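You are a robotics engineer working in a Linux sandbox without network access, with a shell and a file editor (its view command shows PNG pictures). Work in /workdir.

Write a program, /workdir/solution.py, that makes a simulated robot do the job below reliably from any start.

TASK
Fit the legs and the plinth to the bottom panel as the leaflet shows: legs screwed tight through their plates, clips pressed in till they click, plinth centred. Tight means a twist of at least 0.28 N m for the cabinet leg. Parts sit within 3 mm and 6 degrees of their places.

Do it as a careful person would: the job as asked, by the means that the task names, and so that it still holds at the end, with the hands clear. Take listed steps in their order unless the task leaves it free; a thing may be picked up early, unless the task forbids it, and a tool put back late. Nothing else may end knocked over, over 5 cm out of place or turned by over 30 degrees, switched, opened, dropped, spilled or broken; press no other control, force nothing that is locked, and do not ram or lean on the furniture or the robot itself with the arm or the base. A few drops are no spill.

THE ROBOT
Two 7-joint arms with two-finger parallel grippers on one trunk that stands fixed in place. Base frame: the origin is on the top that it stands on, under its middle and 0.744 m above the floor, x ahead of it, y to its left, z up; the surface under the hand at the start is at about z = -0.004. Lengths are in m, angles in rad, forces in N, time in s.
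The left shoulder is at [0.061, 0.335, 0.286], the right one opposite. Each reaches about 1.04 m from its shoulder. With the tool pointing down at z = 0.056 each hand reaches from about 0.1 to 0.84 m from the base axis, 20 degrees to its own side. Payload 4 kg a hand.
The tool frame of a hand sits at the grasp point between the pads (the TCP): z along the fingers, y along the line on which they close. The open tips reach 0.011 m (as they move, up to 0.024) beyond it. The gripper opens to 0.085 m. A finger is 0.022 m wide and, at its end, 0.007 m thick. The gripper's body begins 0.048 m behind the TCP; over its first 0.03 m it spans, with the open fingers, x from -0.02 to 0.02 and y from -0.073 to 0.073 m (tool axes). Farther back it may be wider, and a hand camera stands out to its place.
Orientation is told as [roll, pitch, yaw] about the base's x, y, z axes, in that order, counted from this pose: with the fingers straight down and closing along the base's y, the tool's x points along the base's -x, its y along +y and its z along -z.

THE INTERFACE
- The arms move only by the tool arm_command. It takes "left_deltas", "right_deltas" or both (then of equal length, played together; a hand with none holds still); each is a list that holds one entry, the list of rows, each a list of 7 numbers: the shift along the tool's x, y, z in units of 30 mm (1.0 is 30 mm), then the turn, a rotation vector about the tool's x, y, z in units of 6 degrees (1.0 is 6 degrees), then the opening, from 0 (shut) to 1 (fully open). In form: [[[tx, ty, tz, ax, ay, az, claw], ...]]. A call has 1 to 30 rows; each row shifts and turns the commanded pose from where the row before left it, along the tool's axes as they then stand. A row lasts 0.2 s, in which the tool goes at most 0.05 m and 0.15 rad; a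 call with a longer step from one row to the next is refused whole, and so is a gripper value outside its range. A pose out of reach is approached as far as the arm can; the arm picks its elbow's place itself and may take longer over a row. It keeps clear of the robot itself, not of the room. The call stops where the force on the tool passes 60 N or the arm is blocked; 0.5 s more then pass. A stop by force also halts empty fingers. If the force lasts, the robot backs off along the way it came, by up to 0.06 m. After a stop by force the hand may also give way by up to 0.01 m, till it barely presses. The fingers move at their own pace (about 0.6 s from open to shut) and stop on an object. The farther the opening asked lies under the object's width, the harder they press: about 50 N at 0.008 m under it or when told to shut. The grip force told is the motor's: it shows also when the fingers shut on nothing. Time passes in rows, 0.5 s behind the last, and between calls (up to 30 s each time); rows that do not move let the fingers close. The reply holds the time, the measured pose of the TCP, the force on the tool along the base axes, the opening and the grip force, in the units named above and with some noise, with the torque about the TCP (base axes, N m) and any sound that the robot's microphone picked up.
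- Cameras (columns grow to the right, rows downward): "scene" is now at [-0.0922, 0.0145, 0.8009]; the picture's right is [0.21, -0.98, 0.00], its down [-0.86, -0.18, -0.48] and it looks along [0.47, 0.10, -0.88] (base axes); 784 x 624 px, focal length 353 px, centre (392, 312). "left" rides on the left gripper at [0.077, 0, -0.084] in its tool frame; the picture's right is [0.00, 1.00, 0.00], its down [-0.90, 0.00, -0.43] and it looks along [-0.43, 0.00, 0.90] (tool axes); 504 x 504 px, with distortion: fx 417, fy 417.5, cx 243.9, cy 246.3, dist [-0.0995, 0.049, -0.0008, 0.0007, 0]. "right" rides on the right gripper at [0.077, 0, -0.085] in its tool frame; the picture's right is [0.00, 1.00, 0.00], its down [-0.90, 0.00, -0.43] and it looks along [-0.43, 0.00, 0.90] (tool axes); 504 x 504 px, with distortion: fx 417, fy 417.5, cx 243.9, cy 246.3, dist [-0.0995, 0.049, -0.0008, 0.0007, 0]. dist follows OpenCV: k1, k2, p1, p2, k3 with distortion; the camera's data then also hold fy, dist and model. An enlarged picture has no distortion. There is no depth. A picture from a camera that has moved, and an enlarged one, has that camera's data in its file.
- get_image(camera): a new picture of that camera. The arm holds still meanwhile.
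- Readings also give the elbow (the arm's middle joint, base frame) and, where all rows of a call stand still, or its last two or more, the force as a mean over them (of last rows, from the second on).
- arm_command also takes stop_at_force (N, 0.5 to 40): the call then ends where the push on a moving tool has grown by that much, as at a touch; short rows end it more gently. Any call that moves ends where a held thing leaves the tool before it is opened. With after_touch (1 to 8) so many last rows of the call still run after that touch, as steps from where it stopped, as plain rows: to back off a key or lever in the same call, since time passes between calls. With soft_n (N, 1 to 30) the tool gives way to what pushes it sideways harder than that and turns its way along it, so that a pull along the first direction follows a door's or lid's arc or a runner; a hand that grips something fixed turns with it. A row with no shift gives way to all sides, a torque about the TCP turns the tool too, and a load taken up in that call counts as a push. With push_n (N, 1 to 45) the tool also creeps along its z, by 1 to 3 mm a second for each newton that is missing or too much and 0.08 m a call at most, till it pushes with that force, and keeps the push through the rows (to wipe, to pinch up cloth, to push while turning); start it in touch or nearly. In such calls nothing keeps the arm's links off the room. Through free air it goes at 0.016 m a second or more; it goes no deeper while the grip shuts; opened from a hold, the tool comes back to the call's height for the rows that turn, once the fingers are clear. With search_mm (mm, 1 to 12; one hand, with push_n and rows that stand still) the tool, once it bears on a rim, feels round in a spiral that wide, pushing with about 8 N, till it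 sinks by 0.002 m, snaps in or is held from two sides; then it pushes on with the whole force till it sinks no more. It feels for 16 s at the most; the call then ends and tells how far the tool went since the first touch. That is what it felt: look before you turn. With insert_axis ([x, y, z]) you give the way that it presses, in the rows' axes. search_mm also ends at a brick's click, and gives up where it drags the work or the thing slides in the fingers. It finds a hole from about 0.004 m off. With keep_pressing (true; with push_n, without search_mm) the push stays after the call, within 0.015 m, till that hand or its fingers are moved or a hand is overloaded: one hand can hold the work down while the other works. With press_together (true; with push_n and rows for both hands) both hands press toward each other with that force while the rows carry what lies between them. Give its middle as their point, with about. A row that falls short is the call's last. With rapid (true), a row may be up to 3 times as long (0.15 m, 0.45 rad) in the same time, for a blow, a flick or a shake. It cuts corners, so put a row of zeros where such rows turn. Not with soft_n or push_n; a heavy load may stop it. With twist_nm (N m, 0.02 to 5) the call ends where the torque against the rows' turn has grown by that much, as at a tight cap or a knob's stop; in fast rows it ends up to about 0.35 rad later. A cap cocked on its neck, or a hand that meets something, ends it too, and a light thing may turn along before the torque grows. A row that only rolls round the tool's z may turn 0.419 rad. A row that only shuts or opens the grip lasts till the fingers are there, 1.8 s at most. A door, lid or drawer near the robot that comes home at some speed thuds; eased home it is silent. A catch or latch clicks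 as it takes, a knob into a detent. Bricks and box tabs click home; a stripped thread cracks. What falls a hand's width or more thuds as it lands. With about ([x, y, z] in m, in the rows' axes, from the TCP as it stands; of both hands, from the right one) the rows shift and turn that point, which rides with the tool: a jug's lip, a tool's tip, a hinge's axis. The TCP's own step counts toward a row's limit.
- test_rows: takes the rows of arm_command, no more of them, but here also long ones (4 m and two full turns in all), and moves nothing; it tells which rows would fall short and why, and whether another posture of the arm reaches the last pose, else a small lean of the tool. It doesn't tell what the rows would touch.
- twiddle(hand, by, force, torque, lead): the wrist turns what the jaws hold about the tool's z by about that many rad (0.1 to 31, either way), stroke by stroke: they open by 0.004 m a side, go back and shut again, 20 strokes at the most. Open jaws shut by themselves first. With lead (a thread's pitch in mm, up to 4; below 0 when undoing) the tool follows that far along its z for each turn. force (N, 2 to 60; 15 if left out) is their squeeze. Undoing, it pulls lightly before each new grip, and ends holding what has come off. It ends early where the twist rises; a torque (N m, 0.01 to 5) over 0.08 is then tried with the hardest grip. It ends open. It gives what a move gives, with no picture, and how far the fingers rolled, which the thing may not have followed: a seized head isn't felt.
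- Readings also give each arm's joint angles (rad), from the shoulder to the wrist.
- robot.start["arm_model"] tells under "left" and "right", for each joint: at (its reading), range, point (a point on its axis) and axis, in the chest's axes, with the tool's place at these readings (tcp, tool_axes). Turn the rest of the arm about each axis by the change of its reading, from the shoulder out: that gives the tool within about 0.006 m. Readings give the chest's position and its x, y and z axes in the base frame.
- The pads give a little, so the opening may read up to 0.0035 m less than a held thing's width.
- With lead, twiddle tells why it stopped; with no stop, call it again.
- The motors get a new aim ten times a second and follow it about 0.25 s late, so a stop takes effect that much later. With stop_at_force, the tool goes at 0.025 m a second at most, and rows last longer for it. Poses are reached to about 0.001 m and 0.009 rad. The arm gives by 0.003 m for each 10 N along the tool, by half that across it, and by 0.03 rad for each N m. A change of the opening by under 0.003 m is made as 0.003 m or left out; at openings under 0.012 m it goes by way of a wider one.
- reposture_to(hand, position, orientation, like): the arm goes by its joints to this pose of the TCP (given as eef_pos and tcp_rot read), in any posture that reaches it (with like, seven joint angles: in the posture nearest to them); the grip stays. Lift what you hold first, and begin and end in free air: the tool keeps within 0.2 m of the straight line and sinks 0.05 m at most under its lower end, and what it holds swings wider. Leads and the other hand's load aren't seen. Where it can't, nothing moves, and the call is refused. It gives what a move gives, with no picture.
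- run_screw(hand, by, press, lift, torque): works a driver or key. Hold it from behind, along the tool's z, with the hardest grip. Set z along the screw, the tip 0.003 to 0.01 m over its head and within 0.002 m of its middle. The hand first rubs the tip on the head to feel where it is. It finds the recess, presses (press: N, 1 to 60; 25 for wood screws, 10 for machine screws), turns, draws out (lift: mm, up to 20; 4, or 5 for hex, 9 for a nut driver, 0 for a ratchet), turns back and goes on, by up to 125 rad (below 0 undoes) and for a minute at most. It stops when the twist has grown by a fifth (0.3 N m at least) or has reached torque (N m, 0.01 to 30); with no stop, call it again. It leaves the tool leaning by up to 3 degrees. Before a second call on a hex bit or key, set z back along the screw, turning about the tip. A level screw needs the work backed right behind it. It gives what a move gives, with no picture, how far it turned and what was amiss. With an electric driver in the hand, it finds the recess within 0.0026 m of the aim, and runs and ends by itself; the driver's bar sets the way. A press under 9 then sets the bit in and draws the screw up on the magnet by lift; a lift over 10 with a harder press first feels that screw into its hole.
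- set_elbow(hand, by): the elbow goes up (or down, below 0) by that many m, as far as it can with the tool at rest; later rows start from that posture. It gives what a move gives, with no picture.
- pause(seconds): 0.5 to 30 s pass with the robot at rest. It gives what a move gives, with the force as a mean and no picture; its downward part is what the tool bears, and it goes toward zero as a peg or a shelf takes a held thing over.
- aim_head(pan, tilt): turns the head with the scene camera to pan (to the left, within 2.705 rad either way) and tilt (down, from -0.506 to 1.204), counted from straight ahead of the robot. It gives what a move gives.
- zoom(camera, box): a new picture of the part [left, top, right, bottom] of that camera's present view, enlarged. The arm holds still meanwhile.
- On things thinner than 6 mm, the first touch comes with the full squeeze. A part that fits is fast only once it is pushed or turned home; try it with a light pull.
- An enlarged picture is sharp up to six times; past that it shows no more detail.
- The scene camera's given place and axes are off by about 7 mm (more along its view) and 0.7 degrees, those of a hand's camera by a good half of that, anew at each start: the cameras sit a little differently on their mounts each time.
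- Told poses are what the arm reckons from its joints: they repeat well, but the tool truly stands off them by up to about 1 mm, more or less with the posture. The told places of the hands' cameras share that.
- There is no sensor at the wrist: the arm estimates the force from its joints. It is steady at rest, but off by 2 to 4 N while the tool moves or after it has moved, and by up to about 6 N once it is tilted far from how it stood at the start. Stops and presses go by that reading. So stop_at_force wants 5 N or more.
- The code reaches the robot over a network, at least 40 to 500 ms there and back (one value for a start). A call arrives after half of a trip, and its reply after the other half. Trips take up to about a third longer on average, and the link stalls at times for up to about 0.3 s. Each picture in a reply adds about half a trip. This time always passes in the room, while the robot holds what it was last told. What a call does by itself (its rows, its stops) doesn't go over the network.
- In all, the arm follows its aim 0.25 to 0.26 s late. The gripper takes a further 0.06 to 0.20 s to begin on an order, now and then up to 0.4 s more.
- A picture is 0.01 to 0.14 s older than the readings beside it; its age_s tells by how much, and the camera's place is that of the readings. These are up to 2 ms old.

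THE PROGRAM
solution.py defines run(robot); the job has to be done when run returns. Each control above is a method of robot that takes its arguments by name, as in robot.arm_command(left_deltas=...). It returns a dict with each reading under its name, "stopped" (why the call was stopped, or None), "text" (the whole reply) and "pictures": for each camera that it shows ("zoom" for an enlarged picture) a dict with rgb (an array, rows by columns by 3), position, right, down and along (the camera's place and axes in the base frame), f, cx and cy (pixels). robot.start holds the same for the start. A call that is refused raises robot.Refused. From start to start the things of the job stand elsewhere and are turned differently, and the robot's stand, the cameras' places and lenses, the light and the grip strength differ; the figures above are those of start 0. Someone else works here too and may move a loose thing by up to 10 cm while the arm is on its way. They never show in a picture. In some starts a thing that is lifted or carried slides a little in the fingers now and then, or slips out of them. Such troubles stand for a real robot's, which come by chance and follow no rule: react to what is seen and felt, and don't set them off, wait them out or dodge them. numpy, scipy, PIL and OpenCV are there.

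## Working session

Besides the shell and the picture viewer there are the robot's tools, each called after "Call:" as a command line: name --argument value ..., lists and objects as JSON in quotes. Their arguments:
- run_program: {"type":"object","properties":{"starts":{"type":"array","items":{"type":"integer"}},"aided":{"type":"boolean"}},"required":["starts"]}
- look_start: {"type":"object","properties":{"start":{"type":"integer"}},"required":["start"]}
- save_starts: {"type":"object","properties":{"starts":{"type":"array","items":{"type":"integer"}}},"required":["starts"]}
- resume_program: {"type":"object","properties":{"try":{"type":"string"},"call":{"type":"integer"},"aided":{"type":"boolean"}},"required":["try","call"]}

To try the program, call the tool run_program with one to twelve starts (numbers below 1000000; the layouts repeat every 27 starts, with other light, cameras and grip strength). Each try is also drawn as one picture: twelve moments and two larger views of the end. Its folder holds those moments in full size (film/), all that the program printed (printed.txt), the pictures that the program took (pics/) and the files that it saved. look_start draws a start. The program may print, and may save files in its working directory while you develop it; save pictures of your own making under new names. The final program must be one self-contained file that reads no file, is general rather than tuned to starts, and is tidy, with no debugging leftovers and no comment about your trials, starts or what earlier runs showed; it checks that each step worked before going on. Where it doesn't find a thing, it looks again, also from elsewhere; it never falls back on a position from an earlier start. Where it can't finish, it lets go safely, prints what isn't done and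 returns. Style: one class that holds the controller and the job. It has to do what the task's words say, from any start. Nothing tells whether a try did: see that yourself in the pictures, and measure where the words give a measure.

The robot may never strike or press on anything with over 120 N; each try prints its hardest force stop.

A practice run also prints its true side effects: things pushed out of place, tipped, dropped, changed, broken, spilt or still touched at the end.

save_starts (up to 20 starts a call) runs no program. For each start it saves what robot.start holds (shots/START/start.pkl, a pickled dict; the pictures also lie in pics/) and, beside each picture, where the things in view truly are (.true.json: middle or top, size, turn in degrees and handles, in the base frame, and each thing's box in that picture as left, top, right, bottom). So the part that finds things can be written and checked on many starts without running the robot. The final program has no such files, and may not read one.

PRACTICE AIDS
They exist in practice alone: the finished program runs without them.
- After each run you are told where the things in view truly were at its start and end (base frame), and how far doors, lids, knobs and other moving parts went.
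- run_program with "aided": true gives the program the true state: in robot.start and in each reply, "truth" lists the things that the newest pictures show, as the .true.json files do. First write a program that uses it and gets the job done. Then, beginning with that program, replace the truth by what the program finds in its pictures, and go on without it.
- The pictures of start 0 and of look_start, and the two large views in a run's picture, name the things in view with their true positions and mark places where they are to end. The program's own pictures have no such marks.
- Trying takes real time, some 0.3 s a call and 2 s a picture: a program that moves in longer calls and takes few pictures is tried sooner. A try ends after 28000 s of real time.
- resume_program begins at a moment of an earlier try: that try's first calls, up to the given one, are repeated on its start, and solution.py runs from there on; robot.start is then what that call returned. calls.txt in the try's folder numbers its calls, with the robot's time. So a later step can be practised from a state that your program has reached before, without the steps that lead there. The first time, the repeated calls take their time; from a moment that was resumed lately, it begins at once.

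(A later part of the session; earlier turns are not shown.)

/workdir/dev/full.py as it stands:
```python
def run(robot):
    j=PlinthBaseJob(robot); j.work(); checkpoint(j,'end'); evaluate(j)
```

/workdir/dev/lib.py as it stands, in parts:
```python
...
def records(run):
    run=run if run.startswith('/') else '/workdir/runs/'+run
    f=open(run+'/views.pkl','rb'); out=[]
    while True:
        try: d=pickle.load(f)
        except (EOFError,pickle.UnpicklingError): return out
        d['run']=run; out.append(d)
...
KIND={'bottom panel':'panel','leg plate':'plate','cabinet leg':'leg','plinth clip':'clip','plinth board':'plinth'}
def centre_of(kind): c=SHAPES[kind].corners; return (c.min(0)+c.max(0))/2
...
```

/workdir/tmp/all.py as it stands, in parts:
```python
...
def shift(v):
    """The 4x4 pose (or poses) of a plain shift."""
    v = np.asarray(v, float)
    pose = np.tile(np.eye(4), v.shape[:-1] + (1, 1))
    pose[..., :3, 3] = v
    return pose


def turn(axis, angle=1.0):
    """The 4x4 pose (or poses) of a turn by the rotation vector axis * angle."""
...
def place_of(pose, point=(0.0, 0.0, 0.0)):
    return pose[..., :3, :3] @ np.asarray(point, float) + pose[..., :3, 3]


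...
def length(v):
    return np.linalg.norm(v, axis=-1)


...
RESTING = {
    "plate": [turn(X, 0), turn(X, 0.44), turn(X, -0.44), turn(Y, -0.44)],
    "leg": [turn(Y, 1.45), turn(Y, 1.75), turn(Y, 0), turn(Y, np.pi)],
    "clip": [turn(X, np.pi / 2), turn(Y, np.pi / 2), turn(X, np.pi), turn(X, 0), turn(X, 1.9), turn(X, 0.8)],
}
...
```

View /workdir/tmp/a.png

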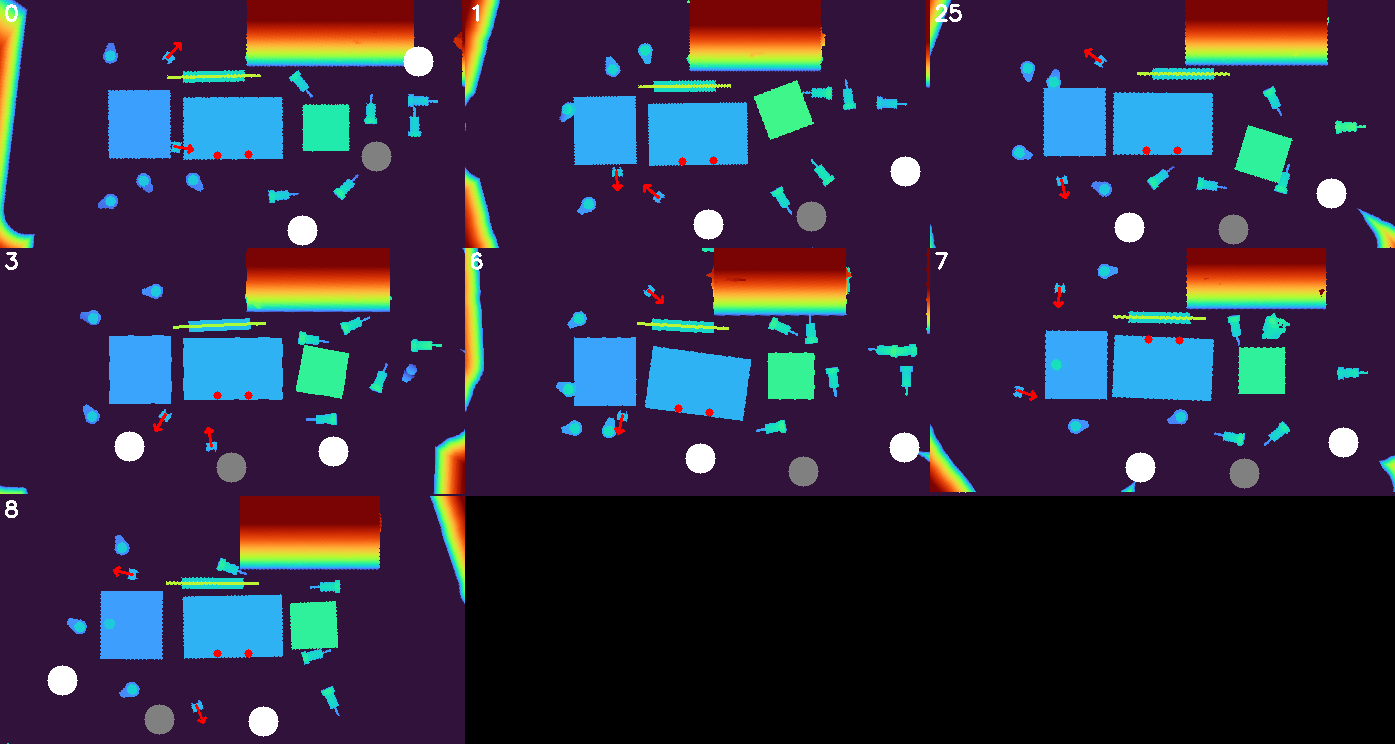

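```bash
cd /workdir && cat > dev/insp.py <<'EOF'
# dataset of inspections: (run, first view n, kind, prior place, share, merit, error to truth)
import re
NAME={v:k for k,v in KIND.items()}
def inspections(pat):
    out=[]
    for r in sorted(glob.glob('/workdir/runs/'+pat)):
        R={d['n']:d for d in records(r)}; L=open(r+'/trace.txt').read().split('\n'); ns=[]
        for l in L:
            if l.startswith('> inspect'): prior=np.array(eval(l[l.index('array(')+6:l.rindex(']')+1])); ns=[]
            if l.startswith('   view'): ns.append(int(l.split()[1]))
            if l.startswith('seen') and 'plinth' not in l:
                k=l.split()[1]; v=[float(x) for x in re.findall(r'-?\d+\.\d+',l)[:8]]; T=shift(np.array(v[:3])*1e-3)@turn(np.radians(v[3:6]))
                ds=[R[n] for n in ns[-3:]]; c=place_of(T,centre_of(k)); p=min([p for p in ds[0]['parts'] if p['kind']==k],key=lambda p:length(place_of(p['pose'])-prior))
                tr=min([t for d in ds for t in d['truth'] or [] if t['name']==NAME[k]] or [dict(centre=c+1)],key=lambda t:length(np.array(t['centre'])-c))
                out.append(SimpleNamespace(run=r[14:],n=ns[-3],kind=k,prior=p['pose'],pose=T,share=v[6],merit=v[7],truth=tr,err=length(np.array(tr['centre'])-c)*1e3,ds=ds))
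    return out
EOF
cat > dev/t23.py <<'EOF'
exec(open('dev/lib.py').read()); exec(open('dev/insp.py').read())
I=inspections('02[03]_*')
for k in RESTING:
    A=[i for i in I if i.kind==k]; good=[i for i in A if i.err<4]
    print(k,len(A),'good',len(good),'share',np.percentile([i.share for i in good],(0,10,50,90)),'merit',np.percentile([i.merit for i in good],(0,10,50,90)))
    print('   ',' | '.join('%s:%d %.2f/%.2f e%.0f'%(i.run[2]+i.run[9:],i.n,i.share,i.merit,min(i.err,999)) for i in A if i.err>=4))
EOF
python3 dev/t23.py
```

```text
plate 53 good 46 share [0.63  0.66  0.725 0.78 ] merit [0.98  1.055 1.165 1.22 ]
    023:36 0.77/1.20 e999 | 023:45 0.81/1.24 e999 | 023:54 0.81/1.24 e999 | 30:63 0.19/0.19 e154 | 30:69 0.60/0.93 e4 | 33:69 0.18/0.39 e450 | 37:65 0.17/0.34 e19
leg 144 good 114 share [0.3  0.52 0.59 0.63] merit [0.51  0.723 0.82  0.93 ]
    02:131 0.15/0.50 e457 | 02:171 0.06/0.06 e63 | 023:75 0.62/0.89 e999 | 023:81 0.54/0.82 e999 | 023:101 0.42/0.72 e999 | 023:110 0.54/0.80 e999 | 09:99 0.65/0.95 e5 | 09:103 0.68/0.97 e5 | 09:107 0.62/0.93 e5 | 09:111 0.65/0.95 e5 | 09:115 0.63/0.94 e5 | 09:119 0.60/0.93 e5 | 09:123 0.66/0.96 e5 | 09:127 0.66/0.97 e5 | 09:131 0.66/0.94 e5 | 09:135 0.65/0.95 e5 | 33:189 0.12/0.48 e375 | 33:195 0.25/0.42 e389 | 37:127 0.14/0.39 e312 | 37:313 0.15/0.48 e315 | 37:319 0.26/0.59 e309 | 37:403 0.15/0.52 e342 | 37:460 0.17/0.49 e565 | 38:81 0.21/0.51 e7 | 38:246 0.11/0.38 e392 | 38:393 0.09/0.39 e332 | 38:480 0.15/0.54 e287 | 38:537 0.18/0.45 e10 | 38:570 0.16/0.41 e313 | 38:810 0.17/0.34 e276
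clip 93 good 91 share [0.56 0.68 0.73 0.77] merit [0.88 1.   1.17 1.22]
    012:174 0.01/0.01 e58 | 012:203 0.36/0.36 e117
```

```bash
cd /workdir && ls && wc -l src/* dev/*.py && cat build.sh
```

```text
__pycache__
build.sh
dev
pics
runs
shots
solution.py
src
start0
tmp
tools_montage.py
tr.sh
    66 src/a_geom.py
   119 src/b_shapes.py
   165 src/c_vision.py
   164 src/d_room.py
   105 src/e_arm.py
   249 src/f_find.py
    82 src/g_grasps.py
   375 src/m_robot.py
   682 src/n_job.py
    16 dev/at.py
    57 dev/base0.py
    30 dev/e1.py
    40 dev/e2.py
    14 dev/e3.py
    12 dev/e4.py
    32 dev/e5.py
    18 dev/e6.py
    34 dev/e7.py
    14 dev/e8.py
    19 dev/e9.py
     2 dev/full.py
    16 dev/insp.py
   108 dev/lib.py
    10 dev/mont.py
    12 dev/moved.py
    14 dev/ortho0.py
     7 dev/res.py
    10 dev/slim.py
    16 dev/sub.py
    12 dev/t1.py
    15 dev/t10.py
    19 dev/t11.py
    10 dev/t12.py
    36 dev/t13.py
     8 dev/t14.py
    13 dev/t15.py
     7 dev/t16.py
     7 dev/t17.py
    10 dev/t18.py
    17 dev/t19.py
    22 dev/t2.py
    18 dev/t20.py
    22 dev/t21.py
     8 dev/t22.py
     6 dev/t23.py
    14 dev/t3.py
    10 dev/t4.py
    11 dev/t5.py
    16 dev/t6.py
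    12 dev/t7.py
    14 dev/t8.py
     9 dev/t9.py
    67 dev/trace.py
    17 dev/truthmap.py
    11 dev/v.py
  2899 total
#!/bin/bash
# usage: build.sh [extra dev files...]
cd /workdir; cat src/*.py "$@" > solution.py; python3 -m py_compile solution.py
```

```bash
cd /workdir && cat src/a_geom.py src/b_shapes.py src/c_vision.py
```

```text
# Notes (dev only)
Leaflet: 1 panel, 2 4x plates (tails outward, along panel's long axis), 3 4x legs, 4 2x clips, 5 plinth into clips.
Arms = Kinova Gen3 on table at (0.06,+-0.33); Robotiq 2F85. shots/N has start.pkl + truth for 27 layouts (23 has no truth).
import functools
import itertools
from types import SimpleNamespace

import cv2
import numpy as np
from scipy.ndimage import distance_transform_edt
from scipy.sparse.csgraph import dijkstra
from scipy.spatial import ConvexHull
from scipy.spatial.transform import Rotation

HANDS = ("left", "right")
X, Y, Z = np.eye(3)
FINGERS_DOWN = np.diag([-1.0, 1.0, -1.0, 1.0])


# ---------------------------------------------------------------- poses

def unit(v):
    return v / np.maximum(np.linalg.norm(v, axis=-1, keepdims=True), 1e-12)


def shift(v):
    """The 4x4 pose (or poses) of a plain shift."""
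    v = np.asarray(v, float)
    pose = np.tile(np.eye(4), v.shape[:-1] + (1, 1))
    pose[..., :3, 3] = v
    return pose


def turn(axis, angle=1.0):
    """The 4x4 pose (or poses) of a turn by the rotation vector axis * angle."""
    vectors = np.asarray(angle, float)[..., None] * axis
    pose = np.tile(np.eye(4), vectors.shape[:-1] + (1, 1))
    matrices = Rotation.from_rotvec(vectors.reshape(-1, 3)).as_matrix()
    pose[..., :3, :3] = matrices.reshape(vectors.shape[:-1] + (3, 3))
    return pose


def inverse(pose):
    return np.linalg.inv(pose)


def apply(pose, points):
    """Points (n, 3) carried by a pose, or by each of many poses."""
    return points @ np.swapaxes(pose[..., :3, :3], -1, -2) + pose[..., None, :3, 3]


def place_of(pose, point=(0.0, 0.0, 0.0)):
    return pose[..., :3, :3] @ np.asarray(point, float) + pose[..., :3, 3]


def turn_of(pose):
    return Rotation.from_matrix(pose[..., :3, :3]).as_rotvec()


def heading(v):
    return np.arctan2(v[..., 1], v[..., 0])


def wrap(angle):
    return (angle + np.pi) % (2 * np.pi) - np.pi


def length(v):
    return np.linalg.norm(v, axis=-1)


# ---------------------------------------------------------------- shapes (drawn in mm)

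def lathe(profile, at=(0, 0), sides=40):
    """The corners of a round body with the given (radius, z) profile."""
    a = np.arange(sides) * 2 * np.pi / sides
    return np.vstack([np.c_[at[0] + r * np.cos(a), at[1] + r * np.sin(a), np.full(sides, z)] for r, z in profile])


def block(xs, ys, zs):
    return np.array(list(itertools.product(xs, ys, zs)), float)


def inside(solids, points):
    found = np.zeros(len(points), bool)
    for planes in solids:
        found |= (points @ planes[:, :3].T + planes[:, 3]).max(1) < 0
    return found


def crossed(solids, points, target):
    """Which of the lines from the points to the target pass through one of the convex solids."""
    found = np.zeros(len(points), bool)
    for planes in solids:
        start = points @ planes[:, :3].T + planes[:, 3] + 5e-5
        rate = (target - points) @ planes[:, :3].T
        at = -start / np.where(np.abs(rate) < 1e-12, 1e-12, rate)
        found |= np.where(rate < -1e-12, at, 0).max(1).clip(0) < np.where(rate < -1e-12, 1, at).min(1).clip(None, 1)
    return found


def make_shape(pieces, holes=(), spacing=2.0):
    """A model of convex pieces [(corners, colour)] and holes [(x, y, z, radius, +-1)], with points on its edges."""
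    hulls = [ConvexHull(corners * 1e-3) for corners, _ in pieces]
    solids = [np.unique(hull.equations.round(7), axis=0) for hull in hulls]
    rows = []
    for hull in hulls:
        for i, neighbours in enumerate(hull.neighbors):
            for j in neighbours[neighbours > i]:
                n1, n2 = hull.equations[i, :3], hull.equations[j, :3]
                if n1 @ n2 < 0.9999:
                    a, b = hull.points[np.intersect1d(hull.simplices[i], hull.simplices[j])]
                    count = max(1, round(length(b - a) * 1e3 / spacing))
                    rows += [(a + (b - a) * (k + 0.5) / count, (b - a) / count, n1, n2) for k in range(count)]
    rows = np.array(rows)
    point, n1, n2 = rows[:, 0], rows[:, 2], rows[:, 3]
    filled = sum(inside(solids, point + 2e-4 * way).astype(int) for way in (n1 + n2, n1 - 0.9 * n2, n2 - 0.9 * n1))
    rows = list(rows[filled % 2 == 0])
    for x, y, z, radius, side in holes:
        for a in np.arange(16) * np.pi / 8:
            out = np.array([np.cos(a), np.sin(a), 0.0]) * radius * 1e-3
            rows.append(np.array([np.array([x, y, z]) * 1e-3 + out, np.cross(Z, out) * np.pi / 8, side * Z, side * Z]))
    rows = np.array(rows)
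    random = np.random.default_rng(0)
    faces = np.concatenate([hull.points[hull.simplices] for hull in hulls])
    area = length(np.cross(faces[:, 1] - faces[:, 0], faces[:, 2] - faces[:, 0]))
    pick = random.choice(len(faces), 300, p=area / area.sum())
    skin = np.einsum("nk,nkj->nj", random.dirichlet([1, 1, 1], len(pick)), faces[pick])
    outward = np.concatenate([hull.equations[:, :3] for hull in hulls])[pick]
    colour = np.concatenate([np.full(len(hull.simplices), c) for hull, (_, c) in zip(hulls, pieces)])[pick]
    return SimpleNamespace(
        solids=solids, pieces=[hull.points[hull.vertices] for hull in hulls],
        corners=np.vstack([hull.points[hull.vertices] for hull in hulls]),
        edge=rows[:, 0], along=rows[:, 1], n1=rows[:, 2], n2=rows[:, 3],
        sharp=~((0.8 < (rows[:, 2] * rows[:, 3]).sum(1)) & ((rows[:, 2] * rows[:, 3]).sum(1) < 0.9999)),
        skin=skin, outward=outward, colour=colour)


DARK, RED, METAL, WHITE, GREY, WOOD = range(6)
SOCKETS = np.array([(x, y, 0) for x in (-112, 112) for y in (-50, 50)]) * 1e-3
CLIP_SEATS = np.array([(x, -88, 0) for x in (-50, 50)]) * 1e-3
PANEL_HOLES = ([(x * 1e3, y * 1e3, 0, 8, 1) for x, y, _ in SOCKETS]
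               + [(x * 1e3 + np.sign(x) * 34, y * 1e3, 0, 3.5, 1) for x, y, _ in SOCKETS]
               + [(x * 1e3 + side, y * 1e3, 0, 3.5, 1) for x, y, _ in CLIP_SEATS for side in (-11, 11)])

# Each part's origin lies on the face that bears when it is fitted; its z then points up.
SHAPES = {
    "panel": make_shape([(block((-160, 160), (-100, 100), (-16, 0)), WHITE)], PANEL_HOLES, 6),
    "plate": make_shape(
        [(lathe([(24, 0), (24, 6)]), DARK), (lathe([(17, 6), (17, 20)]), DARK),
         (np.array([(x, s * y, z) for x, y in ((10, 20), (40, 10), (42, 8.6), (43, 6.2))
                    for s in (-1, 1) for z in (0, 6)]), DARK),
         (lathe([(6, -8), (7.5, -6.5), (7.5, 0)], sides=20), DARK),
         (lathe([(2, -8), (3, -6.5), (3, 0)], (34, 0), 12), DARK)],
        [(0, 0, 20, 4.6, 1), (0, 0, -8, 4.6, -1)]),
    "leg": make_shape(
        [(lathe([(3, -32), (3.9, -31), (3.9, 0)], sides=16), METAL), (lathe([(15, 0), (15, 48)]), METAL),
         (lathe([(20.7, 48), (20.7, 64)]), DARK)]),
    "clip": make_shape(
        [(block((-16.9, 16.9), ys, zs), RED)
         for ys, zs in (((-9.35, 9.35), (0.15, 4)), ((5.65, 9.35), (4, 23.85)), ((-9.35, -5.65), (4, 23.85)))]
        + [(lathe([(1.8, -7), (3, -5), (3, 0)], (x, 0), 12), RED) for x in (-11, 11)]),
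    "plinth": make_shape([(block((-150, 150), (-5, 5), (0, 76)), GREY)], spacing=5),
    "rest": make_shape([(block((-100, 100), (-18, 18), (-6, 20)), WOOD)], spacing=5),
    "plate holder": make_shape([(block((-100, 100), (-110, 110), (-14, 0)), WOOD)], spacing=6),
    "leg holder": make_shape([(block((-75, 75), (-75, 75), (-40, 0)), WOOD)], spacing=6),
}


def make_pads(opening):
    """The two finger pads in the tool's frame."""
    tip = finger_reach(opening) * 1e3
    arc = [(6 + 5 * np.cos(a), tip - 5 + 5 * np.sin(a)) for a in np.linspace(0, np.pi / 2, 6)] + [(11, tip - 37.5)]
    return make_shape([(np.array([(s * x, side * (opening * 500 + y), z) for x, z in arc for s in (-1, 1)
                                  for y in (0, 6.5)]), DARK) for side in (-1, 1)])


def finger_reach(opening):
    """How far the finger tips stand beyond the TCP: the pads swing on links of 57 mm."""
    return np.sqrt(0.0572 ** 2 - (opening / 2 - 0.0053) ** 2) - 0.0326


def finger_blocks(opening):
    """Corners of blocks in the tool's frame that hold the fingers, as far as the hand's camera sees them."""
    y, z = opening * 500, finger_reach(opening) * 1e3
    blocks = [block((-11.3, 11.3), (y - 0.4, y + 7), (z - 38, z)), block((-8, 8), (y + 5, y + 15), (z - 45, z - 9)),
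              np.vstack([block((-20, 20), (y - 0.5, y + 22), (z - 50, z - 37)), block((-20, 20), (5, 70), (-75,))])]
    return [corners * [1, side, 1] * 1e-3 for corners in blocks for side in (-1, 1)]


# ---------------------------------------------------------------- pictures

def make_view(picture, correction=np.eye(4)):
    """A picture with its camera's pose, and its colours as brightness, redness and yellowness."""
    pose = shift(picture["position"])
    pose[:3, :3] = Rotation.from_matrix(np.c_[picture["right"], picture["down"], picture["along"]]).as_matrix()
    mix = np.array([[0.3, 0.4, 0.3], [1, -1, 0], [0, 1, -1]], np.float32)
    colour = cv2.transform(np.log(np.asarray(picture["rgb"], np.float32) + 10), mix)
    soft = cv2.GaussianBlur(colour, (0, 0), 0.7) * np.float32([0.9, 1.5, 1.1])
    return SimpleNamespace(rgb=picture["rgb"], colour=colour, soft=soft, pose=pose @ correction, f=picture["f"],
                           centre=np.array([picture["cx"], picture["cy"]]) - 0.5,
                           size=np.array(colour.shape[1::-1]), blind=np.zeros(colour.shape[:2], np.uint8))


def project(view, points):
    local = (points - view.pose[:3, 3]) @ view.pose[:3, :3]
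    return local[..., :2] / np.maximum(local[..., 2:], 1e-3) * view.f + view.centre


def back_project(view, pixels, height):
    """Where the rays through the pixels meet the level plane at that height."""
    flat = (np.asarray(pixels, float) - view.centre) / view.f
    rays = np.concatenate([flat, np.ones_like(flat[..., :1])], -1) @ view.pose[:3, :3].T
    eye = view.pose[:3, 3]
    return eye + rays * ((height - eye[2]) / np.minimum(rays[..., 2], -1e-3))[..., None]


def in_sight(view, pixels, border=2):
    ok = ((pixels > border) & (pixels < view.size - 1 - border)).all(-1)
    index = np.where(ok[..., None], pixels, 0).round().astype(int)
    return ok & (view.blind[index[..., 1], index[..., 0]] == 0)


def hide(view, corners):
    """Mark the part of the picture that a convex body hides."""
    local = apply(inverse(view.pose), corners)
    pixels = local[:, :2] / np.maximum(local[:, 2], 0.05 * length(local))[:, None] * view.f + view.centre
    cv2.fillConvexPoly(view.blind, cv2.convexHull(pixels.round().astype(np.int32)), 1)


def hide_balls(view, balls):
    ring = lathe([(1, 0)], sides=16)
    for ball in balls:
        sight = ball[:3] - place_of(view.pose)
        if sight @ view.pose[:3, 2] > 0.3 * length(sight) and length(sight) > 1.2 * ball[3]:
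            across = unit(np.cross(sight, view.pose[:3, 0]))
            axes = np.array([across, np.cross(unit(sight), across), unit(sight)])
            hide(view, ball[:3] + (1.08 * ball[3] + 0.004) * ring @ axes)


def sample(image, pixels):
    pixels = np.asarray(pixels, np.float32)
    return cv2.remap(image, pixels, None, cv2.INTER_LINEAR, borderMode=cv2.BORDER_REPLICATE)


def visible_edges(shape, eye):
    """The numbers of the edge points that an eye (in the shape's frame) sees."""
    sight = eye - shape.edge
    front1, front2 = (sight * shape.n1).sum(1) > 0, (sight * shape.n2).sum(1) > 0
    index = np.flatnonzero((front1 != front2) | (front1 & shape.sharp))
    return index[~crossed(shape.solids, shape.edge[index], eye)]


def drawn_edges(shape, pose, view):
    """The shape's edge points in a picture: numbers, pixels, normals, and whether they are on the outline."""
    eye = place_of(inverse(pose) @ view.pose)
    index = visible_edges(shape, eye)
    index = index[in_sight(view, project(view, apply(pose, shape.edge[index])))]
    points = shape.edge[index]
    pixels = project(view, apply(pose, points))
    along = unit(project(view, apply(pose, points + 0.1 * shape.along[index])) - pixels)
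    sight = unit(points - eye)
    side = 4e-4 * unit(np.cross(sight, shape.along[index]))
    outline = ~(crossed(shape.solids, points + side + 0.4 * sight, eye)
                & crossed(shape.solids, points - side + 0.4 * sight, eye))
    return index, pixels, along[:, ::-1] * [1, -1], outline


def find_edges(image, pixels, normals, reach):
    """For each pixel the offset along its normal to the best sharp edge within reach, and that edge's contrast."""
    steps = np.arange(-int(reach / 0.5) - 7, int(reach / 0.5) + 8) * 0.6
    line = pixels[:, None] + steps[:, None] * normals[:, None]
    aside = (normals[:, ::-1] * [1, -1])[:, None]
    profile = sum(sample(image, line + k * aside) for k in (-2.4, -0.8, 0.8, 2.4)) / 4
    change = profile[:, 4:] - profile[:, :-4]
    around = ((change[:, 8:] + change[:, :-8]) * unit(change[:, 4:-4])).sum(2) / 2
    size, steps = length(change[:, 4:-4]), steps[7:-7]
    peak = (size[:, 1:-1] >= size[:, :-2]) & (size[:, 1:-1] >= size[:, 2:])
    contrast = peak * (size - around.clip(0) - 0.025).clip(0)[:, 1:-1]
    rows, best = np.arange(len(pixels)), (contrast / (contrast + 0.15) * np.exp(-(steps / reach) ** 2)).argmax(1)
    a, b, c = (size[rows, best + k] for k in range(3))
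    return steps[best] + 0.3 * ((a - c) / np.minimum(a - 2 * b + c, -1e-9)).clip(-1, 1), contrast[rows, best]


def fit_pose(shape, pose, views, spans=(4, 3, 2, 1.2, 0.8, 0.6), slack=None):
    """Draw the shape's edges on to those in the pictures, looking as far as the spans (mm) say.

    slack is the 6x6 stiffness that ties the pose (shift and turn in its own frame) to the first guess.
    Returns the pose and the share of the edges that were found in place.
    """
    guess = pose
    slack = np.diag([0.02 ** -2] * 3 + [0.4 ** -2] * 3) if slack is None else slack
    share = 0.0
    for span in np.array(spans) * 1e-3:
        off = inverse(guess) @ pose
        matrix, vector = slack.copy(), -slack @ np.r_[place_of(off), turn_of(off)]
        found = total = 0.0
        for view in views:
            index, pixels, normals, outline = drawn_edges(shape, pose, view)
            if len(index) < 8:
                continue
            points = shape.edge[index]
            scale = view.f / length(apply(pose, points) - place_of(view.pose)).mean()
            reach = max(span * scale, 2.5)
            offset, contrast = find_edges(view.soft, pixels, normals, reach)
            worth = np.where(outline, 1.0, 0.5)
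            trust = contrast ** 2 / (contrast ** 2 + 0.04 ** 2) / (1 + (offset / (0.4 * reach)) ** 2) ** 2
            moves = [np.broadcast_to(axis, points.shape) for axis in np.eye(3)] + [np.cross(axis, points) for axis in np.eye(3)]
            slopes = np.stack([((project(view, apply(pose, points + 1e-5 * move)) - pixels) * normals).sum(1) * 1e5
                               for move in moves], 1)
            weighted = slopes.T * worth * trust / reach ** 2
            matrix += weighted @ slopes
            vector += weighted @ offset
            found, total = found + worth @ trust, total + worth.sum()
        if total == 0:
            return guess, 0.0
        step = np.linalg.solve(matrix, vector)
        pose, share = pose @ shift(step[:3]) @ turn(step[3:]), found / max(total, 40)
    return pose, share


def scaled(image, zoom):
    return cv2.resize(image, None, fx=zoom, fy=zoom, interpolation=cv2.INTER_AREA)


def edge_maps(image):
    """For eight directions, how near each pixel is to an edge across it."""
    image = (image - 0.8 * cv2.GaussianBlur(image, (0, 0), 2)) * np.float32([1.3, 2.2, 1.6])
    across, down = (cv2.Sobel(image, cv2.CV_32F, k, 1 - k, scale=0.25) for k in (1, 0))
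    cosine, sine = (across ** 2 - down ** 2).sum(2), (2 * across * down).sum(2)
    power = np.hypot(cosine, sine) + 1e-9
    maps = []
    for angle in np.arange(8) * np.pi / 4:
        agree = ((cosine * np.cos(angle) + sine * np.sin(angle)) / power).clip(0) ** 2
        spread = cv2.dilate((agree * power / (power + 0.12 ** 2)).astype(np.float32), np.ones((3, 3)))
        maps.append(cv2.GaussianBlur(spread, (0, 0), 0.8))
    return np.array(maps)


def score_shifts(maps, zoom, view, points, layers, shifts):
    """For each shift of the points, the mean of the maps' values under them."""
    pixels = (project(view, points.astype(np.float32) + shifts[:, None].astype(np.float32)) + 0.5) * zoom
    column, row = np.moveaxis(pixels.astype(int), -1, 0)
    return maps[layers, row.clip(0, maps.shape[1] - 1), column.clip(0, maps.shape[2] - 1)].mean(1)


def direction_layers(normals):
    return np.round(heading(normals) * 8 / np.pi).astype(int) % 8


def grid(*spans, step):
    """Shifts in steps, up to each span either way."""
    return block(*[np.arange(-(span // step), span // step + 1) * step for span in spans])
```

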